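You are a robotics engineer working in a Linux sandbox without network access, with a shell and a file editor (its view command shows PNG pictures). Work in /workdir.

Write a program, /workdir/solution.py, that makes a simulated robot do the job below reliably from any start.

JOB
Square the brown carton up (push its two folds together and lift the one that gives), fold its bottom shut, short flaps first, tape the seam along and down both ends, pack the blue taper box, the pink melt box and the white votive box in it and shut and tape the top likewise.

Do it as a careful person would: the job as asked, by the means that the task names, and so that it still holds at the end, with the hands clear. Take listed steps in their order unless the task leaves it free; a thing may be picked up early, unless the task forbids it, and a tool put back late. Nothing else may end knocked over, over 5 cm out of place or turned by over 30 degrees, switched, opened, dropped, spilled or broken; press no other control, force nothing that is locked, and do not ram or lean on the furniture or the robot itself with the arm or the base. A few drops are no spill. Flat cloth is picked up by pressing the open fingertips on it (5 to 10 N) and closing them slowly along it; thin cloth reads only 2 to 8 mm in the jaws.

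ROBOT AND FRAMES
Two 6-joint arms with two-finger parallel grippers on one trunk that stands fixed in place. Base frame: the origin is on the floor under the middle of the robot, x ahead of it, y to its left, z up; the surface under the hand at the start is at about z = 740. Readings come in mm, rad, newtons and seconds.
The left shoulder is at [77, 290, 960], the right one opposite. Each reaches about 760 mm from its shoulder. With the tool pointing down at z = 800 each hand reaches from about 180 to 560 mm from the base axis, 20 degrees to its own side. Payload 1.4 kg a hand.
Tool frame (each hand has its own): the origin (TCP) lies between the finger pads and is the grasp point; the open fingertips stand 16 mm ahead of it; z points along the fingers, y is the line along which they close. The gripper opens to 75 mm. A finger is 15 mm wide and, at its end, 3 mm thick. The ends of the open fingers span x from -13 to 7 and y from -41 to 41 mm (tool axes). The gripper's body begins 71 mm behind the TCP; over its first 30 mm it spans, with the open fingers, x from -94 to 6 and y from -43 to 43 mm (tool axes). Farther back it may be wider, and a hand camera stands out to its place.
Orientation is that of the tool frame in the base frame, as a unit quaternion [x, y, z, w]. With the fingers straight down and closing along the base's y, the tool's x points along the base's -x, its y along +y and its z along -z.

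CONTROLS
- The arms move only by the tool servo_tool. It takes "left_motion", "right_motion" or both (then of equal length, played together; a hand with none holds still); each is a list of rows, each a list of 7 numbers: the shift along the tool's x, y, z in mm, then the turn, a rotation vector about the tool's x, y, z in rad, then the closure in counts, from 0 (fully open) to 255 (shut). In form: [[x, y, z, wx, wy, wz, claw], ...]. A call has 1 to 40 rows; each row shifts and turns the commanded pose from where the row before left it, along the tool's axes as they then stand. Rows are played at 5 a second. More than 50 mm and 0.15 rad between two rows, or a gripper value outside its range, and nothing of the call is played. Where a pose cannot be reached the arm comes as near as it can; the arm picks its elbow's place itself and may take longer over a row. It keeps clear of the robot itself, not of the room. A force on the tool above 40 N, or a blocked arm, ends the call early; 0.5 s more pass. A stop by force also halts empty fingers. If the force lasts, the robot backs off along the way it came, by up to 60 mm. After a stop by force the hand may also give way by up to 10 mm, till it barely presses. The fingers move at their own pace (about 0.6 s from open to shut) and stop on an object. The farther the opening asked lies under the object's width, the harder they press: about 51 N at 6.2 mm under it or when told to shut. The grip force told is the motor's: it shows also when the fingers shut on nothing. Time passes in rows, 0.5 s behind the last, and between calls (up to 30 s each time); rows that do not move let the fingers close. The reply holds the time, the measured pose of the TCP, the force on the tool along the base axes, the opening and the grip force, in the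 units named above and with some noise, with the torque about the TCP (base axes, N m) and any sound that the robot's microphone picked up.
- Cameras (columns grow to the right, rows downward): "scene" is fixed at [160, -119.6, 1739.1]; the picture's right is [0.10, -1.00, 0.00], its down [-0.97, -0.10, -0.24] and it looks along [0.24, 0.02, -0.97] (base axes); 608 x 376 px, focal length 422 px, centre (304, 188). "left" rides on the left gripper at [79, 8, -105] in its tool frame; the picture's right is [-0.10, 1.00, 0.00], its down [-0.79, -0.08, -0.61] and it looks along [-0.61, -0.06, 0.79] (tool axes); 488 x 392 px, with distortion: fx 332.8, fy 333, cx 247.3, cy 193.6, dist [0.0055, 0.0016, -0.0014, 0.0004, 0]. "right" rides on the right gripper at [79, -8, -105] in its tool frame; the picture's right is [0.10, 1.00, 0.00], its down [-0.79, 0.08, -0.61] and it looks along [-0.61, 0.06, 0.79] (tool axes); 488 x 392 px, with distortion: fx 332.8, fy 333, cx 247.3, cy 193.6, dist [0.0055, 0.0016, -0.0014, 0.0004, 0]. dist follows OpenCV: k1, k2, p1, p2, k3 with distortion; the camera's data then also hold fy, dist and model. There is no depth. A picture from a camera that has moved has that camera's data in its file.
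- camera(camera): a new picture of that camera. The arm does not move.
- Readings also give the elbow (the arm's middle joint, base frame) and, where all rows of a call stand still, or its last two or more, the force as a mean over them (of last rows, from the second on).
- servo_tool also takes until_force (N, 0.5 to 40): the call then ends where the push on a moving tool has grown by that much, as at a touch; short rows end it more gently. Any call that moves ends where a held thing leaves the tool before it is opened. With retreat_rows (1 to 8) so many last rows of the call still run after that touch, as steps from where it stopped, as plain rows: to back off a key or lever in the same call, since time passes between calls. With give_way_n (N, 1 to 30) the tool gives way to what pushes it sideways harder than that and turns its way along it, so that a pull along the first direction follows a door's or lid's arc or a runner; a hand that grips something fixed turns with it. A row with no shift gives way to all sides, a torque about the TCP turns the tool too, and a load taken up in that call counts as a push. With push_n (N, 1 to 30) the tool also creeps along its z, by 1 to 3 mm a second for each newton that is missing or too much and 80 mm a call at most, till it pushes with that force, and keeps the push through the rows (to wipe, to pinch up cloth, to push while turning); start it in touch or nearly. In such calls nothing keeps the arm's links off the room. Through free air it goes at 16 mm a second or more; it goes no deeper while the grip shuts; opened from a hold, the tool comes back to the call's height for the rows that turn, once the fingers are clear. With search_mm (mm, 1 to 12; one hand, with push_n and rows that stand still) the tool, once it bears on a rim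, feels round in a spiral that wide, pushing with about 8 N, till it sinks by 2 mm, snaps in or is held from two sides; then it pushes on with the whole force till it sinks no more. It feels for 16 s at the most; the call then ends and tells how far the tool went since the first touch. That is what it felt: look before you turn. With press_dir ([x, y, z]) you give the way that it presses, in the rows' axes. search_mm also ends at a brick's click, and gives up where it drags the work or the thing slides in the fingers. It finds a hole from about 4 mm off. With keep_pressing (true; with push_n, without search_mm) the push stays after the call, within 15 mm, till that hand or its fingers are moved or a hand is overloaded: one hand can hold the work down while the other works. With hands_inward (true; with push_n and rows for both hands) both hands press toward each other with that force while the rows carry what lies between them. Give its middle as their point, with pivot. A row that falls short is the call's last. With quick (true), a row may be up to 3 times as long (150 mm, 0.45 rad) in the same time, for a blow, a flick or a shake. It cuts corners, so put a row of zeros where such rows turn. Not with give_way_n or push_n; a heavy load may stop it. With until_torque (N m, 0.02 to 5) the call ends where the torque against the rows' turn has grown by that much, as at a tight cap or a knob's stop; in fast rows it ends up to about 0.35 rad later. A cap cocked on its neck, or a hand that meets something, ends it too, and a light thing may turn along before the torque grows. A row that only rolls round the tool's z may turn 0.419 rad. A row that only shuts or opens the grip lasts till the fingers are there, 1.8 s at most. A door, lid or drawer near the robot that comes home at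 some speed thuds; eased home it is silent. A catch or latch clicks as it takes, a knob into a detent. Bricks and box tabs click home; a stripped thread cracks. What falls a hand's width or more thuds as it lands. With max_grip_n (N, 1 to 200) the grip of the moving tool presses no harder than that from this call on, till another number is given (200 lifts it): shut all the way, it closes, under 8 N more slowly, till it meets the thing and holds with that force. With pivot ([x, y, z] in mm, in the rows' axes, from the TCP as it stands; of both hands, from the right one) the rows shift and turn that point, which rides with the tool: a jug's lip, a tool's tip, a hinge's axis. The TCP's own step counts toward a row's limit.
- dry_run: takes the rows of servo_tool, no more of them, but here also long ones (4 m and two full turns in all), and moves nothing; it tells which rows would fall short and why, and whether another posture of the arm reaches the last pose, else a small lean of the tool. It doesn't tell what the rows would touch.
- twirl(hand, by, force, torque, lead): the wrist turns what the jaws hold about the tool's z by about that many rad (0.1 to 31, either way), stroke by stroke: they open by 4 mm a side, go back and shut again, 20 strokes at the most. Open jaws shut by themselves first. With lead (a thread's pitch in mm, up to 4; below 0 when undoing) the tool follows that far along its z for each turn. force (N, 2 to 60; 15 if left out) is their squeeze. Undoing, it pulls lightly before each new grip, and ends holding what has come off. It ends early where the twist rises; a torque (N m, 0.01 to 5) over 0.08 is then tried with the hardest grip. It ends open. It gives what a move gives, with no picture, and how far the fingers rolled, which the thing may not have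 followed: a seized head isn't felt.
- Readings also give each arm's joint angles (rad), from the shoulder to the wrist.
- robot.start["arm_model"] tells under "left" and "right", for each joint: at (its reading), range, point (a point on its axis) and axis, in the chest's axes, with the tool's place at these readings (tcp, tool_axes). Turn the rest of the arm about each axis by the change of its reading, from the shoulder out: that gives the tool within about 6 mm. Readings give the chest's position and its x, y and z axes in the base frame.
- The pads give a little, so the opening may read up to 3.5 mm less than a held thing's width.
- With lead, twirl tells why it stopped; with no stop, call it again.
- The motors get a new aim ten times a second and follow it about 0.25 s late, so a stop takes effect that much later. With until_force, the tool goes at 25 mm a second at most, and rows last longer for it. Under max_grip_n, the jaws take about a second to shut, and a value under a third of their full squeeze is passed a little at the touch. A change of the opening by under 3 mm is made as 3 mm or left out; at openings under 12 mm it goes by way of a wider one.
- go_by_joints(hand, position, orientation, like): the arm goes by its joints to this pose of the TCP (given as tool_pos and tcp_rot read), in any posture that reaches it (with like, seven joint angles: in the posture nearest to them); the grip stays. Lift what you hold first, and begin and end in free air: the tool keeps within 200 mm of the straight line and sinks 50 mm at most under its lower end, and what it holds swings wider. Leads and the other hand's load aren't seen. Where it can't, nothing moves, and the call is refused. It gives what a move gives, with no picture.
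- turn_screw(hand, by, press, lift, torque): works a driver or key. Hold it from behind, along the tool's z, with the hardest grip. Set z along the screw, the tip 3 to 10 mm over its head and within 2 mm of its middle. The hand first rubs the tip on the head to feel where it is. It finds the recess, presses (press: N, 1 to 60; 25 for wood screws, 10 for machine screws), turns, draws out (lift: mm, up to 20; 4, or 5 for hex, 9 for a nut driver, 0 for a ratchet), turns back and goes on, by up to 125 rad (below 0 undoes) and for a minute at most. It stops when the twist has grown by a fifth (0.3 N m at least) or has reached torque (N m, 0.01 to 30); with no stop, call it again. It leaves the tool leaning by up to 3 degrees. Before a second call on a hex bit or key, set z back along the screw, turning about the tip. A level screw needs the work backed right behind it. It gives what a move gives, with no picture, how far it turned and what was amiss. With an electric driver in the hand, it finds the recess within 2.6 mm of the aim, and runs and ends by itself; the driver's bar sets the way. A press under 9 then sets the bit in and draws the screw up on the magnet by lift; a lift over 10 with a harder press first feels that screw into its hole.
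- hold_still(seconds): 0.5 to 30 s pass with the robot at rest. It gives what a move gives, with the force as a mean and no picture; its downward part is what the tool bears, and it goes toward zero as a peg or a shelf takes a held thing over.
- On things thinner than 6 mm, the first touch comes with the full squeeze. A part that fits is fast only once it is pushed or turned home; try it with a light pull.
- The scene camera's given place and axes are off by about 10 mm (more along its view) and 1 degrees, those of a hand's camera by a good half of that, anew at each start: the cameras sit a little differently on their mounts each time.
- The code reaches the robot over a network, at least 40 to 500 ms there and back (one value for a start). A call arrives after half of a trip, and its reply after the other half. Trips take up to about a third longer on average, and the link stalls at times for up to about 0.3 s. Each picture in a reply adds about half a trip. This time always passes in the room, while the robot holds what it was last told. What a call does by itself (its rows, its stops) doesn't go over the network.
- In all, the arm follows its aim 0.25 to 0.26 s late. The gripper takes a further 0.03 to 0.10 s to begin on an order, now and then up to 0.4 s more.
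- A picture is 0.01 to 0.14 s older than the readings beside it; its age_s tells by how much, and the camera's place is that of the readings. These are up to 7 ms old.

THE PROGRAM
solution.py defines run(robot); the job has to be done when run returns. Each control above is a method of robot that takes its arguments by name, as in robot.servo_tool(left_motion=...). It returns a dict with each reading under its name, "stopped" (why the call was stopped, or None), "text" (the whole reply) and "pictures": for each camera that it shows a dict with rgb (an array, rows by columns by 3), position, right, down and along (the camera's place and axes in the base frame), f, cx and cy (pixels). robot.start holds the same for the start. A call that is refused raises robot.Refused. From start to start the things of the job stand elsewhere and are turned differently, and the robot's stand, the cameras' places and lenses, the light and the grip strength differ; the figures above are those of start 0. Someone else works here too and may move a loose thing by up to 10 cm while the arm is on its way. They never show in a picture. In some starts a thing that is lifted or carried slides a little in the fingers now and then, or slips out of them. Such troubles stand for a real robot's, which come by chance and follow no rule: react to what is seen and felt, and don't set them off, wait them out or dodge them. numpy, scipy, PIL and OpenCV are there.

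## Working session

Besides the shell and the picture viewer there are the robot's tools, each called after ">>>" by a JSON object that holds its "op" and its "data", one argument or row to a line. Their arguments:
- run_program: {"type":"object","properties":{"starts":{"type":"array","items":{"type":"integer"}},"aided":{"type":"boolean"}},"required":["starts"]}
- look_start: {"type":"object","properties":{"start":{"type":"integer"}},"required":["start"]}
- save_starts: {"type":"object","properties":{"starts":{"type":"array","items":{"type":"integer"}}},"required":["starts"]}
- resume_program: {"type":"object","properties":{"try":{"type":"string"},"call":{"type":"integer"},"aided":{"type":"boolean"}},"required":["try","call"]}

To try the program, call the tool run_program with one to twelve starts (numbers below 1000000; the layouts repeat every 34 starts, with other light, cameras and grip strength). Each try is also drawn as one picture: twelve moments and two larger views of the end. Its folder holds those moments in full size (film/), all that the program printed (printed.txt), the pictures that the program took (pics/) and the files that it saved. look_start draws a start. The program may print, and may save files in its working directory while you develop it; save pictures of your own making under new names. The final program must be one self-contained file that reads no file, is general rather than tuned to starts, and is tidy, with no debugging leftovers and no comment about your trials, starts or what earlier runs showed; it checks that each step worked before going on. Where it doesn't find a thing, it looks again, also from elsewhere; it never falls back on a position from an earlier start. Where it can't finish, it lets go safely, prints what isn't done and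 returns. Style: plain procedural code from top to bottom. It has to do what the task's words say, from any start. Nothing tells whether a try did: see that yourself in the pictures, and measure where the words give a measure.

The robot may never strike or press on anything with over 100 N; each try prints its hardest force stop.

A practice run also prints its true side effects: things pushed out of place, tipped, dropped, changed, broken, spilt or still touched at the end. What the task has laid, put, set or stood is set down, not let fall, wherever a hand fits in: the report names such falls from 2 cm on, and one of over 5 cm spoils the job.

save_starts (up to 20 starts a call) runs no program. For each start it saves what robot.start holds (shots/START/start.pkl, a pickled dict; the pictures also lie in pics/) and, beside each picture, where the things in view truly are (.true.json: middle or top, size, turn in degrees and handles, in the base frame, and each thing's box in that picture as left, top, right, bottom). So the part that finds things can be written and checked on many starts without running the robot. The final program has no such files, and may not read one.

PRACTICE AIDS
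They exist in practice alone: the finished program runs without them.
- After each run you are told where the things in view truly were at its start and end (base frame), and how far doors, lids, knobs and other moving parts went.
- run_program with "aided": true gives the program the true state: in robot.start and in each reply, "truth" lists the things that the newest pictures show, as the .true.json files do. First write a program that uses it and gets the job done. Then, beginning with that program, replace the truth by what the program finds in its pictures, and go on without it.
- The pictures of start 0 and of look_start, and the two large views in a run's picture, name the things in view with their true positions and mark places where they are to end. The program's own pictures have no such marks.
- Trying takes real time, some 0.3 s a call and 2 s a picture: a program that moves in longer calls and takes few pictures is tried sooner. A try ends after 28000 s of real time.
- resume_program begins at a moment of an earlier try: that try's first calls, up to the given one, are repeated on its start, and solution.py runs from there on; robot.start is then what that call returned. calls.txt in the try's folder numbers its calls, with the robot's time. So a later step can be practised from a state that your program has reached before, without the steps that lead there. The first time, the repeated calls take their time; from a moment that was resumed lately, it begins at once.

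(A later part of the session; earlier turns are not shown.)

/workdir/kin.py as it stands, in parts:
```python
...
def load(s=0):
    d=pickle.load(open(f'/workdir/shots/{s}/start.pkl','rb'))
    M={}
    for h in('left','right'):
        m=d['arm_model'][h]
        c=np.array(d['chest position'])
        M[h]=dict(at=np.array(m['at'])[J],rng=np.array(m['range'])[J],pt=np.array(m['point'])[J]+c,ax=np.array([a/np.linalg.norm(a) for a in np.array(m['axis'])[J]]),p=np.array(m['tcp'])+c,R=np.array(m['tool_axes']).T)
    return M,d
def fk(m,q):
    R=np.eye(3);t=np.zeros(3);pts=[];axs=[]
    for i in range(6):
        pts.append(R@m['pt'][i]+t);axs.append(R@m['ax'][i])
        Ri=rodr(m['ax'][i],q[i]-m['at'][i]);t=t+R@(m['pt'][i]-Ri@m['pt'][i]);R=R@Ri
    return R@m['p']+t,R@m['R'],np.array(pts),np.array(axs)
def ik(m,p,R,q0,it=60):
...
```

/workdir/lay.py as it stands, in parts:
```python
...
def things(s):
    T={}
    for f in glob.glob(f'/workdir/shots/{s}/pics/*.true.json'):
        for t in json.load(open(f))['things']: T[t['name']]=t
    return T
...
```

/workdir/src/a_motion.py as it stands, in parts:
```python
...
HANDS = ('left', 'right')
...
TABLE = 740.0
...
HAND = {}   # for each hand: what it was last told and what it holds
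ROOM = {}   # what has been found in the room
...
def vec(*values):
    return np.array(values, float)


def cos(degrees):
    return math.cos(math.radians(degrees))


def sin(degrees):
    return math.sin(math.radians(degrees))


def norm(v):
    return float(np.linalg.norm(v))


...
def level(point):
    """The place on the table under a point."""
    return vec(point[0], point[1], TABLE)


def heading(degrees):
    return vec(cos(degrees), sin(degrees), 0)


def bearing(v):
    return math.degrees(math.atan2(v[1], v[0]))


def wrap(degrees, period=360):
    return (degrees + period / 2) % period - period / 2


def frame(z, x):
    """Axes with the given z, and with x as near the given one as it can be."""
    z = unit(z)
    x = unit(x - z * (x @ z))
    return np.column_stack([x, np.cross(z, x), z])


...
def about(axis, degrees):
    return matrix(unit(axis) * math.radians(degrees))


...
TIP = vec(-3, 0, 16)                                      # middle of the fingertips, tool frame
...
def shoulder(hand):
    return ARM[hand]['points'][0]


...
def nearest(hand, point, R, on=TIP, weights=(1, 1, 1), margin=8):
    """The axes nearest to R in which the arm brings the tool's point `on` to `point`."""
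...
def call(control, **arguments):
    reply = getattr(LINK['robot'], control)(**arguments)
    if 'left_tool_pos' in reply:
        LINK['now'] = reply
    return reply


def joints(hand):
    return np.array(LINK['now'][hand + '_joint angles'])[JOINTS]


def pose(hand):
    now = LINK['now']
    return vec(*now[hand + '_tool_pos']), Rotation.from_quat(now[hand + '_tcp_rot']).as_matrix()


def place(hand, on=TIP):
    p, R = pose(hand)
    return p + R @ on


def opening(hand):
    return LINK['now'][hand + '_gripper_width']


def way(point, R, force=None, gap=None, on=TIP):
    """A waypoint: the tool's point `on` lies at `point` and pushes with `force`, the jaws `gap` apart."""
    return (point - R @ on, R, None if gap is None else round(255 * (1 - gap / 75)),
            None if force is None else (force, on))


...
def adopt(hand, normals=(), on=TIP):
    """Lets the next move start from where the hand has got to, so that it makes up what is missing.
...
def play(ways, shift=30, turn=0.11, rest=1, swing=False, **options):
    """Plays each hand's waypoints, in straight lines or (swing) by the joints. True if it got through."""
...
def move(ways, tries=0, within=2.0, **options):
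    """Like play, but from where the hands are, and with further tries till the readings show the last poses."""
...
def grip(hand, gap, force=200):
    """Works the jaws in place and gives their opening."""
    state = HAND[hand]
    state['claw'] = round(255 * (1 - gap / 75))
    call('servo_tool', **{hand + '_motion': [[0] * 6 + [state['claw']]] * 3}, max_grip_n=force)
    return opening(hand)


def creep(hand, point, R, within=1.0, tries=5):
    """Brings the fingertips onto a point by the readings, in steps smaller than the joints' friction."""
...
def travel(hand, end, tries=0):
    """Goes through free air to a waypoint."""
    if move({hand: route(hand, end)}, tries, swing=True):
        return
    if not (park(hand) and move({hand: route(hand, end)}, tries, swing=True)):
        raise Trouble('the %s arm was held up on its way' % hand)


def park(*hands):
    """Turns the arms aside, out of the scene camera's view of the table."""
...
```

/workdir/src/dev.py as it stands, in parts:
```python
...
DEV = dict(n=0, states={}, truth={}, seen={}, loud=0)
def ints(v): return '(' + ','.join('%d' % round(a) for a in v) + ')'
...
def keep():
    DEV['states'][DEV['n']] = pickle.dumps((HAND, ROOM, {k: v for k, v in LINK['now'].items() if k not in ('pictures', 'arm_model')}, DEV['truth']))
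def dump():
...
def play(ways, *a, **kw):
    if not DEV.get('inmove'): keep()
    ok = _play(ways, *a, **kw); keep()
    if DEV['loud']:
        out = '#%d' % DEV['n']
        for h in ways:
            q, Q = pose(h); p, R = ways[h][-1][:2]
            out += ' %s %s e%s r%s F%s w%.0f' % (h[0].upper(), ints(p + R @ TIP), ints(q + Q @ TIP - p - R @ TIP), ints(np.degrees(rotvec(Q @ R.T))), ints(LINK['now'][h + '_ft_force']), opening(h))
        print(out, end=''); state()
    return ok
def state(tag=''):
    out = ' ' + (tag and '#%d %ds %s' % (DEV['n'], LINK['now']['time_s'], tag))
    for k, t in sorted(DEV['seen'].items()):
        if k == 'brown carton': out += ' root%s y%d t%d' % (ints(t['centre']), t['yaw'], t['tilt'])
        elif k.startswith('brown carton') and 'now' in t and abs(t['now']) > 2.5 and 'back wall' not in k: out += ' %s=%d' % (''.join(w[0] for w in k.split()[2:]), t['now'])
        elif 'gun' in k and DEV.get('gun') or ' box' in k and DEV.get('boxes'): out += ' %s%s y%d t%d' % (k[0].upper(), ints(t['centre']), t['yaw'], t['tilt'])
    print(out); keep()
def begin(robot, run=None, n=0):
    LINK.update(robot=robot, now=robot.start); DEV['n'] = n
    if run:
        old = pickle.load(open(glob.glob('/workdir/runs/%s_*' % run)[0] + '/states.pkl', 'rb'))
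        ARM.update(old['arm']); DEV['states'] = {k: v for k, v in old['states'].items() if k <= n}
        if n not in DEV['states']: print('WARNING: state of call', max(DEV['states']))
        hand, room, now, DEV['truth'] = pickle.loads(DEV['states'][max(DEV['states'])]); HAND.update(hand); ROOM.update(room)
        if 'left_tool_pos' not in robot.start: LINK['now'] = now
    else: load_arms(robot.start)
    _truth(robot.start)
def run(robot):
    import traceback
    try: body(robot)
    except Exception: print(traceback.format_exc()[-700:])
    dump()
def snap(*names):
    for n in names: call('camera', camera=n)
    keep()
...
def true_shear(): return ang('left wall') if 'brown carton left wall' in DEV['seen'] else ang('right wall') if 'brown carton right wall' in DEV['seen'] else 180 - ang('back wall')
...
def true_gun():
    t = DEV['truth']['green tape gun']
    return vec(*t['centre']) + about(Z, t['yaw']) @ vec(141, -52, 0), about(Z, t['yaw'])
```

```bash
cd /workdir && cat > src/c_steps.py <<'EOF'


# ---------------------------------------------------------------- the carton

LENGTH, WIDTH, DEPTH, FLAP, BOARD = 210.0, 150.0, 101.0, 75.0, 3.5


def sides(carton):
    """Directions along the standing carton (toward the left arm) and across it (toward the robot)."""
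    return heading(carton['yaw']), heading(carton['yaw'] + 90)


def hinge(carton, name):
    """Middle of an upper flap's crease and the way in which the flap folds."""
    along, across = sides(carton)
    sign = 1 if name.startswith('near') else -1
    top = vec(*carton['middle'][:2], carton['rim'])
    if name.endswith('end'):
        return top + along * sign * LENGTH / 2 - Z * BOARD, -sign * heading(carton['yaw'] + carton['shear'])
    return top + heading(carton['yaw'] + 90 + carton['shear']) * sign * WIDTH / 2, -sign * across


def drag_flat(flat, middle, yaw):
    """Slides the flat carton with a fingertip of each hand pressing on it."""
    def touch(hand, share, height, force=None):
        turned = flat['yaw'] + wrap(yaw - flat['yaw']) * share
        point = flat['middle'] + (middle - flat['middle']) * share + about(Z, turned) @ spots[hand] + Z * height
        out = heading(bearing(point - shoulder(hand)))
        return way(point, nearest(hand, point, frame(-Z, -out)), force, 0)

    across = about(Z, -(flat['yaw'] + wrap(yaw - flat['yaw']) / 2)) @ Y
    across = across * min(125 / max(abs(across[0]), 1e-3), 100 / max(abs(across[1]), 1e-3))
    spots = dict(left=across, right=-across)
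    for hand in HANDS:
        travel(hand, touch(hand, 0, 50))
    move({hand: [touch(hand, 0, 14)] for hand in HANDS}, tries=1)
    play({hand: [touch(hand, 0, 9, -Z * 3), touch(hand, 0, 9, -Z * 8)] for hand in HANDS}, shift=5)
    for share in (0.5, 1):
        for hand in HANDS:
            adopt(hand, [Z])
        play({hand: [touch(hand, s, 9, -Z * 8) for s in (share - 0.25, share)] for hand in HANDS}, shift=12)
    for hand in HANDS:
        adopt(hand, [Z])
    play({hand: [way(place(hand) + Z * 45, pose(hand)[1])] for hand in HANDS}, shift=15)
    park()


def square_up(flat):
    """Pins the lower layer by the strip that it shows, then pushes the far fold toward it and lifts that fold."""
    right, ahead = heading(flat['yaw']), heading(flat['yaw'] + 90)
    pin = frame(ahead * sin(25) - Z * cos(25), right)
    edge = flat['middle'] - right * 60 - ahead * (DEPTH / 2 + FLAP)
    crease = flat['middle'] + right * 35

    def fold(angle, force=0.0, out=0, up=0):
        radius = np.interp(angle, [0, 15, 45], [148, 148, 130]) + out
        tilt = np.interp(angle, [0, 15, 60], [15, 15, 50])
        point = crease + right * radius * cos(angle) + Z * (radius * sin(angle) + up)
        return way(point, frame(-right * sin(tilt) - Z * cos(tilt), -ahead), -right * force, 0)

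    travel('right', fold(0, out=17, up=60))
    travel('left', way(edge - ahead * 12 + Z * 60, pin, gap=0))
    move(dict(left=[way(edge - ahead * 12 + Z * 15, pin)], right=[fold(0, out=17, up=15)]))
    play(dict(left=[way(edge - ahead * 12 - Z * 2, pin, -Z * 2)], right=[fold(0, out=17, up=-2)]), shift=8)
    edge = vec(*edge[:2], place('left')[2])
    for reach in (8, 15, 22):
        move(dict(left=[way(edge + ahead * (reach - 22) + Z * 6, pin)]), shift=5)
        creep('left', edge + ahead * (reach - 18) + Z * 6, pin)
        for step in (-12, -6, 0):
            creep('left', edge + ahead * (reach + step) + Z * 6, pin, 1.5, 3)
        play(dict(left=[way(edge + ahead * (reach + 1) + Z * 2, pin, -Z * 5)]), shift=3)
        if place('left')[2] - edge[2] > 0.5:
            break
    print('pressed', place('left')[2] - edge[2], reach)
    play(dict(left=[way(edge + ahead * (reach + 1) + Z * 2, pin, -Z * 10)]), shift=3)
    play(dict(right=[fold(angle, 4) for angle in (0, 0, 4, 8, 16)] + [fold(25, 3), fold(35, 2), fold(45, 1)]), shift=6)
    play(dict(right=[fold(angle) for angle in range(50, 159, 6)]), shift=12)
    play(dict(right=[fold(angle) for angle in range(150, 59, -10)]), shift=15)
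    (p, R), (q, Q) = pose('left'), pose('right')
    move(dict(left=[(p + Z * 12, R), (p + Z * 25 - ahead * 25, R), (p + Z * 90 - ahead * 45 - right * 60, R)],
              right=[(q + right * 20 + Z * 10, Q), (q + right * 40 + Z * 30, Q), (q + right * 60 + Z * 50, Q)]))


def stand_up(edge, inward, middle, yaw, tall, camera):
    """Takes the lying carton by the edge of its upper flap and stands it with that flap on top.

    `inward` points from that edge into the carton; the flap ends on the carton's side toward `yaw`.
    """
    def hold(crease, azimuth, pitch, back=0, gap=None):
        down = heading(azimuth) * cos(pitch) - Z * sin(pitch)
        side = heading(azimuth + 90 * camera)
        fingers = down * cos(30) - side * sin(30)
        return way(crease - down * 42 + side * 15 - fingers * back, frame(fingers, side), gap=gap, on=0 * TIP)

    start, azimuth = edge + inward * FLAP, bearing(inward)
    end = vec(*middle[:2], TABLE + tall) + heading(yaw) * (WIDTH / 2 + 2)
    travel('right', hold(start + Z * 10, azimuth, 26, 60, 75))
    move(dict(right=[hold(start - Z * 14, azimuth, 26, 50), hold(start - Z * 10, azimuth, 26)]), tries=1)
    play(dict(right=[hold(start - Z * 4, azimuth, 26, gap=37), hold(start, azimuth, 26, gap=0)]), rest=4, max_grip_n=200)
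    state('pinched')
    path = []
    for share, pitch, height in ((0.05, 40, 225), (0.2, 60, 248), (0.4, 85, tall + 49), (0.6, 96, tall + 24), (1, 96, tall + 14)):
        crease = level(start + (end - start) * share) + Z * height
        path.append(hold(crease, azimuth + wrap(yaw - azimuth) * share, pitch))
    play(dict(right=path), shift=20)
    play(dict(right=[hold(end, yaw, 92)]), shift=8)
    grip('right', 45)
    lift_off('right', 75)


def lift_off(hand, rise):
    """Raises the hand straight up."""
    point, R = place(hand), pose(hand)[1]
    move({hand: [way(point + Z * up, nearest(hand, point + Z * up, R)) for up in (rise / 3, rise * 2 / 3, rise)]})


RAMP = vec(-25, 0, -3)   # on the sloping back of the shut fingers


def fold_flap(hand, carton, name, beyond):
    """Presses a standing flap over by its edge, then pushes on its face: flat, or far into the carton."""
    crease, inward = hinge(carton, name)
    if name.endswith('side'):
        crease = crease + sides(carton)[0] * 25

    def at(ahead, up, tilt, force, on):
        point = crease + inward * ahead + Z * up
        R = nearest(hand, point, frame(-Z * cos(tilt) - inward * sin(tilt), -inward), on)
        return way(point, R, force, 0, on)

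    def edge(angle, push, press):
        return at(76 * sin(angle) - 2 * cos(angle), 76 * cos(angle) + 2 * sin(angle), 33, inward * push - Z * press, RAMP)

    def face(angle, tilt, press, radius=50):
        force = inward * min(cos(angle), 0) * press / 2 - Z * press
        return at(radius * sin(angle) - 2 * cos(angle), radius * cos(angle) + 2 * sin(angle), tilt, force, TIP)

    travel(hand, at(-10, 110, 33, None, RAMP))
    move({hand: [at(-10, 86, 33, None, RAMP)]}, tries=1)
    path = [edge(0, 1, 4), edge(14, 2, 8), edge(28, 2, 8), edge(42, 2, 8), edge(56, 1, 8), edge(70, 0, 8),
            face(82, 28, 8), face(94, 20, 8)]
    back = [face(70, 20, 2, 45), face(40, 20, 0)]
    if beyond:
        path += [face(110, 15, 6, 53), face(128, 15, 6, 57), face(142, 15, 6, 61), face(150, 15, 6, 63)]
        back = [face(125, 15, 3, 57), face(100, 15, 2, 55), face(70, 15, 0, 55)]
    for step in path:
        if not move({hand: [step]}, shift=8):
            break
    move({hand: back}, shift=8, rest=0)
    move({hand: [at(30, 105, 15, None, TIP)]}, rest=0)


def hold_shut(carton):
    """Presses both long flaps flat with the left fingers astride the seam, and keeps them so."""
    along = sides(carton)[0]
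    point = vec(*carton['middle'][:2], carton['rim']) + along * 55
    R = frame(-along * sin(35) - Z * cos(35), along)
    travel('left', way(point + Z * 100, R, gap=75))
    move(dict(left=[way(point + Z * 60, R)]), tries=2)
    for height, gap, force in ((42, 70, 4), (30, 58, 10), (18, 46, 12), (8, 40, 13), (4, 40, 15)):
        move(dict(left=[way(point + Z * height, R, -Z * force, gap)]), shift=8, rest=2)


# ---------------------------------------------------------------- the tape gun
# Its frame: origin in the roller, x along the handle toward the roller, y toward the roll of tape.

def on_handle(back, tilt, camera, up=0):
    """Where the tool holds the handle, in the gun's frame; camera is 1 for the camera toward the roller."""
    return vec(-back, 35, up), frame(vec(sin(tilt), 0, -cos(tilt)), camera * vec(cos(tilt), 0, sin(tilt)))


def holding(gun, grasp, back=0, gap=None):
    R = gun[1] @ grasp[1]
    return way(gun[0] + gun[1] @ grasp[0] - R[:, 2] * back, R, gap=gap, on=0 * TIP)


def shift_gun(gun, goal):
    """Lays the gun down in another pose."""
    grasp = on_handle(205, 0, -1)
    travel('right', holding(gun, grasp, 75, 60))
    move(dict(right=[holding(gun, grasp)]), tries=2)
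    grip('right', 0)
    play(dict(right=[holding(gun, grasp, 22), holding(goal, grasp, 22)]))
    play(dict(right=[holding(goal, grasp)]), shift=10)
    grip('right', 60)
    lift_off('right', 90)


def take_gun(gun):
    grasp = on_handle(210, 20, 1, 6)
    travel('right', holding(gun, grasp, 90, 60))
    move(dict(right=[holding(gun, grasp)]), tries=2)
    grip('right', 0)
    inside = [(*(grasp[1].T @ (vec(x, y, 0) - grasp[0])), r) for x, y, r in ((-280, 35, 22), (-109, 62, 60), (-50, 20, 32), (0, 0, 28))]
    HAND['right'].update(load=(Z * 4, np.array(inside[1][:3])), held=inside)
    p, R = holding(gun, grasp)[:2]
    play(dict(right=[(p + Z * 90, R)]))
    return grasp


def lay_gun(gun, grasp):
    p, R = holding(gun, grasp)[:2]
    travel('right', (p + Z * 70, R))
    move(dict(right=[(p + Z * 15, R)]), tries=1)
    HAND['right'].update(load=None, held=[])
    play(dict(right=[(p, R)]), shift=6)
    grip('right', 60)
    move(dict(right=[holding(gun, grasp, 90)]))


def tape_seam(carton, grasp):
    """Rolls tape up the far end, along the seam and down the near end, and cuts it."""
    along, across = sides(carton)
    top = vec(*carton['middle'][:2], carton['rim'] + BOARD / 2)
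    roller = grasp[1].T @ -grasp[0]
    wall, deck = LENGTH / 2 + 14.5, 13.0

    def at(ahead, up, slope, push=0.0, press=0.0):
        nose = -(along * cos(slope) + Z * sin(slope))
        R = frame(np.cross(nose, Z * cos(slope) - along * sin(slope)), nose) @ grasp[1]
        return way(top + along * ahead + Z * up, R, along * push - Z * press, on=roller)

    def roll(*stations):
        for station in stations:
            adopt('right', [along, Z], roller)
            play(dict(right=[at(*station)]), shift=6, turn=0.05)
            P = place('right', roller) - top; print('   #%d' % DEV['n'], station, ints((P @ along, P @ across, P[2])))

    travel('right', at(-wall - 40, -20, 86))
    move(dict(right=[at(-wall - 14, -55, 86)]), tries=2)
    snap('left')
    roll((-wall, -55, 86, 1), (-wall, -55, 86, 4.5), (-wall, -35, 86, 4.5, -1), (-wall, -17, 86, 4.5, -1), (-wall - 3, -8, 85), (-wall - 3, 22, 80))
    move(dict(right=[at(-80, 22, 76)]), shift=8)
    roll((-80, deck, 76, 0, 2), (-80, deck, 76, 0, 5), (-60, deck, 78, 1, 5), (-40, deck, 78, 1, 5))
    snap('left'); state('half')
    point, R = place('left'), pose('left')[1]
    move(dict(left=[way(point, R), way(point + Z * 25 + along * 10, R, gap=0)]), shift=10)
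    point = top + along * 45 - across * 58
    R = nearest('left', point, frame(-0.45 * along + 0.5 * across - 0.7 * Z, along))
    move(dict(left=[way(point + Z * 25, R), way(point + Z * 6, R)]), tries=1)
    play(dict(left=[way(point, R, -Z * 4)]))
    adopt('left', [Z])
    play(dict(left=[way(point, R, -Z * force) for force in (9, 14, 18)]))
    state('steady')
    roll(*[(ahead, deck, slope, 0, 5) for ahead, slope in ((-15, 75), (15, 70), (45, 62), (70, 52), (88, 43))])
    snap('left', 'scene'); state('end of top')
    roll((92, 22, 40))
    for station in ((wall + 14, 22, 38), (wall + 14, -10, 38), (wall + 10, -45, 38)):
        move(dict(right=[at(*station)]), shift=8); snap('left')
    state('before wall')
    roll((wall, -45, 38, -2), (wall, -45, 38, -4.5)); snap('left', 'scene'); state('pressed')
    return at, roll
EOF
cat > src/dev2.py <<'EOF'
def true_flat():
    t = DEV['truth']['brown carton']
    return dict(middle=level(vec(*t['centre']) + heading(t['yaw']) * 75), yaw=t['yaw'])
def true_lying():
    t = DEV['truth']['brown carton']; e = heading(t['yaw']); a = np.cross(Z, e); phi = true_shear()
    return vec(*t['centre']) + Z * (3.5 + 150 * sin(phi)) + e * 150 * cos(phi) - a * 125.5, a
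def standing():
    c = true_carton(); ROOM['blocks'] = [(c['middle'], heading(c['yaw']), (118, 88), c['rim'] + 77)]; return c
EOF
cat > body.py <<'EOF'
def body(robot):
    begin(robot); park(); snap('scene'); state('start')
    flat = true_flat()
    drag_flat(flat, vec(440, -135, 740), -82); state('dragged')
    drag_flat(true_flat(), vec(430, -130, 740), -90); state('dragged')
    square_up(true_flat()); state('squared')
    flat = true_flat(); ROOM['blocks'] = [(flat['middle'] + Y * 75, Y, (120, 130), 900)]
    park(); snap('scene'); state('parked')
    stand_up(*true_lying(), vec(450, -120, 740), 145 + 90, 176, -1); state('stood')
    for hand, name in (('right', 'near end'), ('right', 'far end'), ('left', 'far side'), ('left', 'near side')):
        standing(); park(); snap('scene'); state(name); DEV['loud'] = 1
        fold_flap(hand, standing(), name, hand == 'right'); DEV['loud'] = 0
    park(); snap('scene'); state('folded')
    hold_shut(standing()); state('held')
    c = true_carton(); ROOM['blocks'] = [(c['middle'], heading(c['yaw']), (110, 80), c['rim'] + 5)]
    gun = vec(462, -443, 769) + about(Z, 6) @ vec(141, -52, 0), about(Z, 6); ROOM['home'] = gun
    roll = gun[0] + gun[1] @ vec(-109, 62, 0) - Y * 10; G = about(Z, 70); goal = roll - G @ vec(-109, 62, 0), G
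    shift_gun(gun, goal); snap('right'); DEV['gun'] = 1; state('gun')
    if 'green tape gun' in DEV['seen']: goal = true_gun()
    ROOM['gun'] = goal; ROOM['grasp'] = take_gun(goal); snap('right'); state('taken')
    ROOM['carton'] = true_carton()
    tape_seam(ROOM['carton'], ROOM['grasp'])
EOF
cat > mk.sh <<'EOF'
cat src/a_motion.py $(ls src/b_*.py 2>/dev/null) src/c_steps.py $(ls src/d_*.py 2>/dev/null) src/dev.py src/dev2.py body.py > solution.py && if [ -n "$1" ]; then python mock.py "$@" | grep -E -B3 -A8 'MOCK|Trouble|Error' | cut -c1-200 | tail -${T:-14}; fi
EOF
cat > mock.py <<'EOF'
"""mock.py START | RUN CALL : runs solution.py on a kinematic stand-in (no physics)."""
import sys,glob,pickle,os,runpy,numpy as np,kin,lay,traceback
from scipy.spatial.transform import Rotation as Rot
class Mock:
    class Refused(Exception): pass
    def __init__(s,start,run=None,n=0):
        s.M,s.start=kin.load(start); s.q={h:s.M[h]['at'].copy() for h in s.M}; s.truth=list(lay.things(start).values()); s.t=0; s.claw={h:0 for h in s.M}
        s.pics=s.start['pictures']
        if run:
            st=pickle.load(open(run+'/states.pkl','rb'))['states']; H,room,now,truth=pickle.loads(st[max(k for k in st if k<=n)])
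            s.q={h:H[h]['q'] for h in H}; s.cmd={h:H[h]['aim'] for h in H}; s.claw={h:H[h]['claw'] for h in H}
            s.truth=[dict(v,name=k) for k,v in truth.items()]
            s.start=s.reply()
        else:
            s.cmd={h:kin.fk(s.M[h],s.q[h])[:2] for h in s.M}; s.start=dict(s.start,truth=s.truth)
    def reply(s):
        r=dict(time_s=s.t,stopped=None,text='',pictures={},truth=s.truth)
        for h in s.M:
            p,R=kin.fk(s.M[h],s.q[h])[:2]
            r.update({h+'_tool_pos':p.tolist(),h+'_tcp_rot':Rot.from_matrix(R).as_quat().tolist(),h+'_ft_force':[0,0,0],h+'_moment':[0,0,0],h+'_gripper_width':75-s.claw[h]/255*75,h+'_finger_force':0,h+'_joint angles':np.insert(s.q[h],2,0).tolist()})
        return r
    def servo_tool(s,**kw):
        LAG=np.radians([0.4,1.0,1.05,1.3,1.0,0.85])
        for h in s.M:
            rows=kw.get(h+'_motion') or []
            assert len(rows)<=40
            for r in rows:
                assert np.linalg.norm(r[:3])<=50 and np.linalg.norm(r[3:6])<=0.15 and 0<=r[6]<=255,r
                p,R=s.cmd[h]; s.cmd[h]=(p+R@r[:3],R@Rot.from_rotvec(r[3:6]).as_matrix()); s.claw[h]=r[6]
                q,e=kin.ik(s.M[h],*s.cmd[h],s.q[h])
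                if e>3: print('MOCK: out of reach',h,s.cmd[h][0],e)
                s.q[h]=np.clip(s.q[h],q-LAG,q+LAG)
        s.t+=0.8+0.2*max(len(kw.get(h+'_motion') or []) for h in s.M)
        return s.reply()
    def hold_still(s,seconds): s.t+=seconds; return s.reply()
    def camera(s,camera): return dict(pictures={camera:s.pics[camera]},text='',truth=s.truth)
if len(sys.argv)>2:
    run=glob.glob('/workdir/runs/%s_*'%sys.argv[1])[0]; r=Mock(int(run.split('start')[1])%34,run,int(sys.argv[2]))
else: r=Mock(int(sys.argv[1]))
os.makedirs('/tmp/mock',exist_ok=True); os.chdir('/tmp/mock'); os.environ['MOCK']='1'
runpy.run_path('/workdir/solution.py')['run'](r); print('MOCK END, time %.0f'%r.t)
EOF
cat >> src/dev2.py <<'EOF'
if os.environ.get('MOCK'):
    def true_lying(): return vec(315, -45, 893), X
    def true_carton(): return dict(middle=vec(450, -120, 740), yaw=145, shear=0, rim=916 if not ROOM.get('upright') else 843)
EOF
python - <<'EOF'
import kin,numpy as np
M,d=kin.load(18)
EOF
time T=30 sh mk.sh 18
```

```text
    if move({hand: route(hand, end)}, tries, swing=True):
                   ~~~~~^^^^^^^^^^^
  File "/workdir/solution.py", line 388, in route
    raise Trouble('a pose is out of reach')
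<run_path>.Trouble: a pose is out of reach

MOCK END, time 57
real	0m3.668s
user	0m3.709s
sys	0m0.099s
```

```bash
cd /workdir && sed -i 's/traceback.format_exc()\[-700:\]/" <- ".join("%s:%d" % (f.name, f.lineno) for f in traceback.extract_tb(sys.exc_info()[2])[::-1]), repr(sys.exc_info()[1])/' src/dev.py && sh mk.sh 18; python mock.py 18 | tail; cat > /tmp/q.py <<'EOF'
import re,sys
EOF
```

```text
 #2 5s start root(428,-55,742) y-90 t0
 #10 29s dragged root(428,-55,742) y-90 t0
 #18 53s dragged root(428,-55,742) y-90 t0
route:388 <- travel:412 <- square_up:490 <- body:767 <- run:733 Trouble('a pose is out of reach')
MOCK END, time 57
 #2 5s start root(428,-55,742) y-90 t0
 #10 29s dragged root(428,-55,742) y-90 t0
 #18 53s dragged root(428,-55,742) y-90 t0
route:388 <- travel:412 <- square_up:490 <- body:767 <- run:733 Trouble('a pose is out of reach')
MOCK END, time 57
```

```bash
cd /workdir && sed -i 's/pin = frame(ahead \* sin(25) - Z \* cos(25), right)/pin = frame(ahead * sin(25) - Z * cos(25), -right)/' src/c_steps.py && python - <<'EOF'
s=open('/workdir/src/c_steps.py').read()
EOF
sh mk.sh; time python mock.py 18 | grep -v '^#' | cut -c1-150| tail -40
```

```text
 #2 5s start root(428,-55,742) y-90 t0
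 #10 29s dragged root(428,-55,742) y-90 t0
 #18 53s dragged root(428,-55,742) y-90 t0
pressed -13.579514384797903 22
 #48 120s squared root(428,-55,742) y-90 t0
 #50 128s parked root(428,-55,742) y-90 t0
 #53 138s pinched root(428,-55,742) y-90 t0
 #57 149s stood root(428,-55,742) y-90 t0
 #59 153s near end root(428,-55,742) y-90 t0
 #77 187s far end root(428,-55,742) y-90 t0
 #96 228s far side root(428,-55,742) y-90 t0
 #111 261s near side root(428,-55,742) y-90 t0
 #125 292s folded root(428,-55,742) y-90 t0
 #132 308s held root(428,-55,742) y-90 t0
 #140 323s gun root(428,-55,742) y-90 t0
route:388 <- travel:412 <- take_gun:619 <- body:781 <- run:733 Trouble('a pose is out of reach')
MOCK END, time 324
real	0m9.391s
user	0m9.532s
sys	0m0.056s
```

```bash
cd /workdir && sed -i 's/roll = gun\[0\] + gun\[1\] @ vec(-109, 62, 0) - Y \* 10; G = about(Z, 70)/roll = vec(425, -415, 769); G = about(Z, 68)/' body.py && sh mk.sh; time python mock.py 18 | grep -v '^#' | cut -c1-150| tail -28
```

```text
 #125 292s folded root(428,-55,742) y-90 t0
 #132 308s held root(428,-55,742) y-90 t0
 #140 323s gun root(428,-55,742) y-90 t0
 #145 336s taken root(428,-55,742) y-90 t0
   #151 (-119.5, -55, 86, 1) (-99,1,-57)
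   #152 (-119.5, -55, 86, 4.5) (-40,8,-66)
   #153 (-119.5, -35, 86, 4.5, -1) (-28,-10,-45)
   #154 (-119.5, -17, 86, 4.5, -1) (-29,-2,-28)
   #155 (-122.5, -8, 85) (-106,5,-4)
   #156 (-122.5, 22, 80) (-120,-1,25)
   #158 (-80, 13.0, 76, 0, 2) (-72,6,8)
   #159 (-80, 13.0, 76, 0, 5) (-51,24,-20)
   #160 (-60, 13.0, 78, 1, 5) (-3,6,-27)
   #161 (-40, 13.0, 78, 1, 5) (19,1,-31)
 #162 369s half root(428,-55,742) y-90 t0
 #167 378s steady root(428,-55,742) y-90 t0
   #168 (-15, 13.0, 75, 0, 5) (32,-1,-28)
   #169 (15, 13.0, 70, 0, 5) (59,2,-30)
   #170 (45, 13.0, 62, 0, 5) (90,1,-32)
   #171 (70, 13.0, 52, 0, 5) (116,-5,-22)
   #172 (88, 13.0, 43, 0, 5) (136,-3,-32)
 #174 392s end of top root(428,-55,742) y-90 t0
   #175 (92, 22, 40) (128,-14,15)
 #181 399s before wall root(428,-55,742) y-90 t0
   #182 (119.5, -45, 38, -2) (101,11,-37)
   #183 (119.5, -45, 38, -4.5) (79,16,-34)
 #185 402s pressed root(428,-55,742) y-90 t0
MOCK END, time 402
real	0m10.649s
user	0m10.743s
sys	0m0.102s
```

>>> {"op": "run_program", "data": {
  "starts": [18,28,31],
  "aided": true
}}

```text
start 18: the program ran to its end; ended at 131 s after 47 calls; force stops 0; side effects: none; picture: runs/053_start18/film.png
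truly, at the start (base frame, mm): brown carton middle [428.0, -55.0, 742.0], turned -90.0 degrees; blue taper box middle [398.0, 200.0, 753.0], turned 2.0 degrees; brown carton inside top [383.0, -55.0, 818.0], turned -90.0 degrees; pink melt box middle [396.0, 118.0, 757.0], turned 5.0 degrees; white votive box middle [628.0, 174.0, 760.0], turned -110.0 degrees; purple wax rosette middle [398.0, 336.0, 766.0], turned 132.0 degrees; teal wax rosette middle [458.0, 336.0, 766.0], turned -154.0 degrees; brown carton front bottom flap middle [339.0, -55.0, 742.0], turned to 0.0 degrees (shut 90.0, open 0.0); brown carton left bottom flap middle [343.0, -25.0, 748.0], turned to 0.0 degrees (shut 90.0, open 0.0); pink wax bloom middle [398.0, 394.0, 766.0], turned 95.0 degrees; brown carton back bottom flap middle [339.0, -205.0, 751.0], turned to 0.0 degrees (shut 90.0, open 0.0); plant board middle [458.0, 365.0, 750.0], turned -90.0 degrees; tall wax cactus middle [518.0, 365.0, 782.0], turned -117.0 degrees; brown carton left wall middle [428.0, -25.0, 748.0], turned to 2.0 degrees (shut 90.0, open 0.0); brown carton back wall middle [428.0, -205.0, 751.0], turned to 178.0 degrees (shut 90.0, open 0.0); brown carton left top flap middle [513.0, -25.0, 748.0], turned to 0.0 degrees (shut 90.0, open 0.0)
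truly, at the end (base frame, mm): brown carton middle [452.0, -33.0, 742.0], turned -94.0 degrees; blue taper box middle [398.0, 200.0, 753.0], turned 2.0 degrees; brown carton inside top [408.0, -30.0, 818.0], turned -94.0 degrees; pink melt box middle [396.0, 118.0, 757.0], turned 5.0 degrees; white votive box middle [628.0, 174.0, 760.0], turned -110.0 degrees; pink wax bloom middle [398.0, 394.0, 766.0], turned 95.0 degrees; green tape gun middle [462.0, -443.0, 769.0], turned 6.0 degrees; concrete candle trough middle [478.0, 590.0, 763.0], turned -90.0 degrees; purple wax rosette middle [398.0, 336.0, 766.0], turned 132.0 degrees
truly, parts that move: brown carton front bottom flap turns from 90 (shut) to 0 (open) degrees: 0 at the start, -0.1 to 1.1 on the way, 1.1 at the end; brown carton left bottom flap turns from 90 (shut) to 0 (open) degrees: 0 at the start, -0.8 to 0.7 on the way, -0.8 at the end; brown carton back bottom flap turns from 90 (shut) to 0 (open) degrees: 0 at the start, 0 to 0.2 on the way, 0.2 at the end; brown carton left wall turns from 90 (shut) to 0 (open) degrees: 2 at the start, 2 to 2 on the way, 2 at the end; brown carton back wall turns from 90 (shut) to 0 (open) degrees: 178 at the start, 178 to 178 on the way, 178 at the end; brown carton left top flap turns from 90 (shut) to 0 (open) degrees: 0 at the start, 0 to 0 on the way, 0 at the end; brown carton front top flap turns from 90 (shut) to 0 (open) degrees: 0 at the start, 0 to 0.4 on the way, 0.4 at the end; brown carton back top flap turns from 90 (shut) to 0 (open) degrees: 0 at the start, -0.1 to 0 on the way, -0.1 at the end
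 #2 5s start root(428,-55,742) y-90 t0
 #11 33s dragged root(422,-61,742) y-84 t0
 #20 61s dragged root(434,-56,742) y-92 t0
pressed 6.483285597855456 8
 #45 122s squared root(452,-33,742) y-94 t0
 #47 130s parked root(452,-33,742) y-94 t0
route:388 <- travel:412 <- stand_up:525 <- body:770 <- run:733 Trouble('a pose is out of reach')

start 28: the program ran to its end; ended at 124 s after 46 calls; force stops 0; side effects: none; picture: runs/053_start28/film.png
truly, at the start (base frame, mm): brown carton middle [408.0, -63.0, 742.0], turned -90.0 degrees; blue taper box middle [382.0, 196.0, 753.0], turned -5.0 degrees; brown carton inside top [363.0, -63.0, 818.0], turned -90.0 degrees; pink melt box middle [396.0, 113.0, 757.0], turned -6.0 degrees; white votive box middle [555.0, 207.0, 760.0], turned 157.0 degrees; brown carton front bottom flap middle [319.0, -64.0, 742.0], turned to 0.0 degrees (shut 90.0, open 0.0); brown carton left bottom flap middle [322.0, -33.0, 748.0], turned to 0.0 degrees (shut 90.0, open 0.0); brown carton left wall middle [407.0, -33.0, 748.0], turned to 2.0 degrees (shut 90.0, open 0.0); brown carton back bottom flap middle [319.0, -213.0, 751.0], turned to 0.0 degrees (shut 90.0, open 0.0); purple wax rosette middle [398.0, 336.0, 766.0], turned 132.0 degrees; brown carton back wall middle [408.0, -213.0, 751.0], turned to 178.0 degrees (shut 90.0, open 0.0); teal wax rosette middle [458.0, 336.0, 766.0], turned -154.0 degrees; pink wax bloom middle [398.0, 394.0, 766.0], turned 95.0 degrees; brown carton left top flap middle [492.0, -33.0, 748.0], turned to 0.0 degrees (shut 90.0, open 0.0); brown carton front top flap middle [496.0, -63.0, 742.0], turned to 0.0 degrees (shut 90.0, open 0.0); plant board middle [458.0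, 365.0, 750.0], turned -90.0 degrees
truly, at the end (base frame, mm): brown carton middle [451.0, -26.0, 742.0], turned -94.0 degrees; blue taper box middle [382.0, 196.0, 753.0], turned -5.0 degrees; brown carton inside top [407.0, -23.0, 819.0], turned -94.0 degrees; pink melt box middle [396.0, 113.0, 757.0], turned -6.0 degrees; white votive box middle [555.0, 207.0, 760.0], turned 157.0 degrees; pink wax bloom middle [398.0, 394.0, 766.0], turned 95.0 degrees; concrete candle trough middle [478.0, 590.0, 763.0], turned -90.0 degrees; purple wax rosette middle [398.0, 336.0, 766.0], turned 132.0 degrees; green tape gun middle [462.0, -443.0, 769.0], turned 6.0 degrees
truly, parts that move: brown carton front bottom flap turns from 90 (shut) to 0 (open) degrees: 0 at the start, -0.1 to 0.9 on the way, 0.9 at the end; brown carton left bottom flap turns from 90 (shut) to 0 (open) degrees: 0 at the start, -0.5 to 0.2 on the way, -0.5 at the end; brown carton left wall turns from 90 (shut) to 0 (open) degrees: 2 at the start, 2 to 2 on the way, 2 at the end; brown carton back bottom flap turns from 90 (shut) to 0 (open) degrees: 0 at the start, 0 to 0.6 on the way, 0.6 at the end; brown carton back wall turns from 90 (shut) to 0 (open) degrees: 178 at the start, 178 to 178 on the way, 178 at the end; brown carton left top flap turns from 90 (shut) to 0 (open) degrees: 0 at the start, -0.2 to 0 on the way, -0.2 at the end; brown carton front top flap turns from 90 (shut) to 0 (open) degrees: 0 at the start, 0 to 0.6 on the way, 0.6 at the end; brown carton back top flap turns from 90 (shut) to 0 (open) degrees: 0 at the start, -0.3 to 0 on the way, -0.3 at the end
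 #2 5s start root(408,-63,742) y-90 t0
 #11 32s dragged root(423,-56,742) y-83 t0
 #20 59s dragged root(434,-56,742) y-90 t0
pressed 2.7892938177220685 8
 #44 115s squared root(451,-26,742) y-94 t0
 #46 124s parked root(451,-26,742) y-94 t0
route:388 <- travel:412 <- stand_up:525 <- body:770 <- run:733 Trouble('a pose is out of reach')

start 31: the program ran to its end; ended at 123 s after 43 calls; force stops 0; side effects: none; picture: runs/053_start31/film.png
truly, at the start (base frame, mm): brown carton middle [337.0, -21.0, 742.0], turned -83.0 degrees; blue taper box middle [388.0, 248.0, 753.0], turned -7.0 degrees; brown carton inside top [293.0, -26.0, 818.0], turned -83.0 degrees; pink melt box middle [490.0, 130.0, 757.0], turned -2.0 degrees; white votive box middle [623.0, 120.0, 760.0], turned 107.0 degrees; purple wax rosette middle [398.0, 336.0, 766.0], turned 132.0 degrees; brown carton left bottom flap middle [249.0, -1.0, 748.0], turned to 0.0 degrees (shut 90.0, open 0.0); brown carton front bottom flap middle [249.0, -32.0, 742.0], turned to 0.0 degrees (shut 90.0, open 0.0); teal wax rosette middle [458.0, 336.0, 766.0], turned -154.0 degrees; brown carton left wall middle [333.0, 9.0, 748.0], turned to 2.0 degrees (shut 90.0, open 0.0); brown carton back bottom flap middle [268.0, -181.0, 751.0], turned to 0.0 degrees (shut 90.0, open 0.0); pink wax bloom middle [398.0, 394.0, 766.0], turned 95.0 degrees; brown carton back wall middle [356.0, -169.0, 751.0], turned to 178.0 degrees (shut 90.0, open 0.0); plant board middle [458.0, 365.0, 750.0], turned -90.0 degrees; tall wax cactus middle [518.0, 365.0, 782.0], turned -117.0 degrees; brown carton left top flap middle [418.0, 20.0, 748.0], turned to 0.0 degrees (shut 90.0, open 0.0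)
truly, at the end (base frame, mm): brown carton middle [456.0, -5.0, 742.0], turned -89.0 degrees; blue taper box middle [388.0, 248.0, 753.0], turned -7.0 degrees; brown carton inside top [412.0, -6.0, 818.0], turned -89.0 degrees; pink melt box middle [490.0, 132.0, 757.0], turned -1.0 degrees; white votive box middle [623.0, 120.0, 760.0], turned 107.0 degrees; pink wax bloom middle [398.0, 394.0, 766.0], turned 95.0 degrees; concrete candle trough middle [478.0, 590.0, 763.0], turned -90.0 degrees; purple wax rosette middle [398.0, 336.0, 766.0], turned 132.0 degrees; green tape gun middle [462.0, -443.0, 769.0], turned 6.0 degrees
truly, parts that move: brown carton left bottom flap turns from 90 (shut) to 0 (open) degrees: 0 at the start, -0.3 to 0 on the way, 0 at the end; brown carton front bottom flap turns from 90 (shut) to 0 (open) degrees: 0 at the start, -0.1 to 1.6 on the way, 0.6 at the end; brown carton left wall turns from 90 (shut) to 0 (open) degrees: 2 at the start, 2 to 34 on the way, 6.1 at the end; brown carton back bottom flap turns from 90 (shut) to 0 (open) degrees: 0 at the start, 0 to 2.5 on the way, 0.4 at the end; brown carton back wall turns from 90 (shut) to 0 (open) degrees: 178 at the start, 146 to 178 on the way, 173.9 at the end; brown carton left top flap turns from 90 (shut) to 0 (open) degrees: 0 at the start, 0 to 0 on the way, 0 at the end; brown carton front top flap turns from 90 (shut) to 0 (open) degrees: 0 at the start, 0 to 0.3 on the way, 0.3 at the end; brown carton back top flap turns from 90 (shut) to 0 (open) degrees: 0 at the start, 0 to 0 on the way, 0 at the end
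 #2 5s start root(337,-21,742) y-83 t0
 #11 34s dragged root(430,-63,742) y-81 t0
 #20 61s dragged root(438,-59,742) y-92 t0
pressed 2.6645184083788536 8
 #41 114s squared root(456,-5,742) y-89 t0 lw=6
 #43 122s parked root(456,-5,742) y-89 t0
route:388 <- travel:412 <- stand_up:525 <- body:770 <- run:733 Trouble('a pose is out of reach')
```

```bash
cd /workdir && ls runs/053_start28/film; cat runs/053_start28/calls.txt | cut -c1-110 | sed -n 20,46p; python - <<'EOF'
import pickle,numpy as np
from scipy.spatial.transform import Rotation as R
np.set_printoptions(precision=1,suppress=True)
for s in (18,28,31):
    st=pickle.load(open(f'/workdir/runs/053_start{s}/states.pkl','rb'))['states']
    print(s)
    for k in sorted(st):
        if k<22: continue
        H,room,now,T=pickle.loads(st[k]); o='%d'%k
        for h in ('left','right'):
            o+=' %s'%(np.array(now[h+'_tool_pos'])+R.from_quat(now[h+'_tcp_rot']).as_matrix()@[-3,0,16])
        t=T['brown carton']; print(o,t['centre'],t['yaw'],t['tilt'],T['brown carton left wall']['now'])
EOF
```

```text
00_0s.png
01_6s.png
02_18s.png
03_33s.png
04_45s.png
05_59s.png
06_70s.png
07_81s.png
08_92s.png
09_108s.png
10_124s.png
11_124s.png
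20 59.2 s servo_tool
21 63.7 s servo_tool
22 70.4 s servo_tool
23 71.7 s servo_tool
24 73.2 s servo_tool
25 74.6 s servo_tool
26 75.9 s servo_tool
27 77.2 s servo_tool
28 78.5 s servo_tool
29 79.8 s servo_tool
30 81.2 s servo_tool
31 82.5 s servo_tool
32 83.8 s servo_tool
33 85.1 s servo_tool
34 86.4 s servo_tool
35 87.7 s servo_tool
36 89.1 s servo_tool
37 90.4 s servo_tool
38 91.8 s servo_tool
39 93.1 s servo_tool
40 94.2 s servo_tool
41 99.9 s servo_tool
42 108.3 s servo_tool
43 113.3 s servo_tool
44 115.7 s servo_tool
45 124.0 s servo_tool
46 124.2 s camera
18
22 [293.1 -63.3 798.4] [ 429.  -331.5  803.9] [434.0, -56.0, 742.0] -92.0 0 2.0
23 [301.  -62.6 753.8] [ 422.4 -333.3  755.8] [434.0, -56.0, 742.0] -92.0 0 2.0
24 [297.9 -61.1 737.7] [ 424.9 -333.3  740.3] [434.0, -56.0, 742.0] -92.0 0 2.0
25 [294.  -64.4 741.4] [ 424.9 -333.4  740.1] [434.0, -56.0, 742.0] -92.0 0 2.0
39 [316.1 -68.8 746.3] [ 424.6 -332.4  739.3] [444.0, -59.0, 742.0] -94.0 0 2.0
40 [315.1 -68.7 744.2] [ 424.7 -332.5  739.2] [444.0, -59.0, 742.0] -94.0 0 2.0
41 [314.2 -68.2 743.1] [ 424.7 -332.4  739.2] [444.0, -59.0, 742.0] -94.0 0 2.0
42 [315.8 -66.1 734.8] [ 426.  -262.   828.5] [452.0, -33.0, 742.0] -94.0 0 2.0
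43 [315.8 -66.1 734.8] [438.4 -47.2 793.8] [452.0, -33.0, 742.0] -94.0 0 2.0
44 [315.8 -66.1 734.8] [ 430.3 -234.1  857.4] [452.0, -33.0, 742.0] -94.0 0 2.0
45 [274.2   3.7 813.8] [ 427.7 -294.2  907.6] [452.0, -33.0, 742.0] -94.0 0 2.0
46 [ 152.8  582.  1015. ] [ 163.5 -581.8 1023.8] [452.0, -33.0, 742.0] -94.0 0 2.0
47 [ 152.8  582.  1015. ] [ 163.5 -581.8 1023.8] [452.0, -33.0, 742.0] -94.0 0 2.0
28
22 [295.3 -72.1 799.7] [ 440.7 -329.8  803.7] [434.0, -56.0, 742.0] -90.0 0 2.0
23 [301.1 -67.8 755.4] [ 432.3 -331.9  754.1] [434.0, -56.0, 742.0] -90.0 0 2.0
24 [300.7 -68.3 746.2] [ 435.  -332.6  741.3] [434.0, -56.0, 742.0] -90.0 0 2.0
25 [294.2 -70.3 747.7] [ 434.9 -332.7  741.1] [434.0, -56.0, 742.0] -90.0 0 2.0
38 [317.1 -70.7 753. ] [ 434.6 -332.6  740.6] [443.0, -58.0, 742.0] -93.0 0 2.0
39 [316.1 -71.  749. ] [ 434.6 -332.6  740.5] [443.0, -58.0, 742.0] -93.0 0 2.0
40 [314.7 -71.3 747.7] [ 434.6 -332.6  740.5] [443.0, -58.0, 742.0] -93.0 0 2.0
41 [316.6 -68.7 745.1] [ 431.  -260.8  829.2] [451.0, -26.0, 742.0] -94.0 0 2.0
42 [316.6 -68.7 745.1] [436.8 -47.  790.9] [451.0, -26.0, 742.0] -94.0 0 2.0
43 [316.6 -68.7 745.1] [ 433.7 -232.   854.6] [451.0, -26.0, 742.0] -94.0 0 2.0
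44 [274.6  -5.8 829.6] [ 434.8 -292.   906.1] [451.0, -26.0, 742.0] -94.0 0 2.0
45 [ 155.7  581.7 1014.9] [ 162.6 -580.3 1026.3] [451.0, -26.0, 742.0] -94.0 0 2.0
46 [ 155.7  581.7 1014.9] [ 162.6 -580.3 1026.3] [451.0, -26.0, 742.0] -94.0 0 2.0
31
22 [291.9 -72.9 799.2] [ 438.6 -336.4  806.6] [438.0, -59.0, 742.0] -92.0 0 2.0
23 [304.4 -64.5 754.4] [ 426.8 -335.8  753.8] [438.0, -59.0, 742.0] -92.0 0 2.0
24 [304.4 -64.9 742.8] [ 429.7 -336.8  739.1] [438.0, -59.0, 742.0] -92.0 0 2.0
25 [297.8 -69.2 744.8] [ 429.8 -336.8  739. ] [438.0, -59.0, 742.0] -92.0 0 2.0
35 [320.7 -71.5 748.3] [ 429.8 -335.6  738.4] [449.0, -61.0, 742.0] -94.0 0 2.0
36 [319.3 -71.3 745.5] [ 429.8 -335.5  738.2] [449.0, -61.0, 742.0] -94.0 0 2.0
37 [318.1 -71.4 743.9] [ 429.9 -335.5  738.1] [449.0, -61.0, 742.0] -94.0 0 2.0
38 [321.8 -68.1 744. ] [ 439.  -279.1  818.3] [452.0, -50.0, 745.0] -91.0 3 34.0
39 [321.8 -66.6 741.1] [441.1 -52.9 787.8] [456.0, -5.0, 742.0] -89.0 0 6.1
40 [321.8 -66.6 741.1] [ 433.1 -236.   854.3] [456.0, -5.0, 742.0] -89.0 0 6.1
41 [276.1  -2.8 829.1] [ 430.4 -294.8  905.6] [456.0, -5.0, 742.0] -89.0 0 6.1
42 [ 159.5  580.4 1017.5] [ 164.2 -581.  1022.3] [456.0, -5.0, 742.0] -89.0 0 6.1
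43 [ 159.5  580.4 1017.5] [ 164.2 -581.  1022.3] [456.0, -5.0, 742.0] -89.0 0 6.1
```

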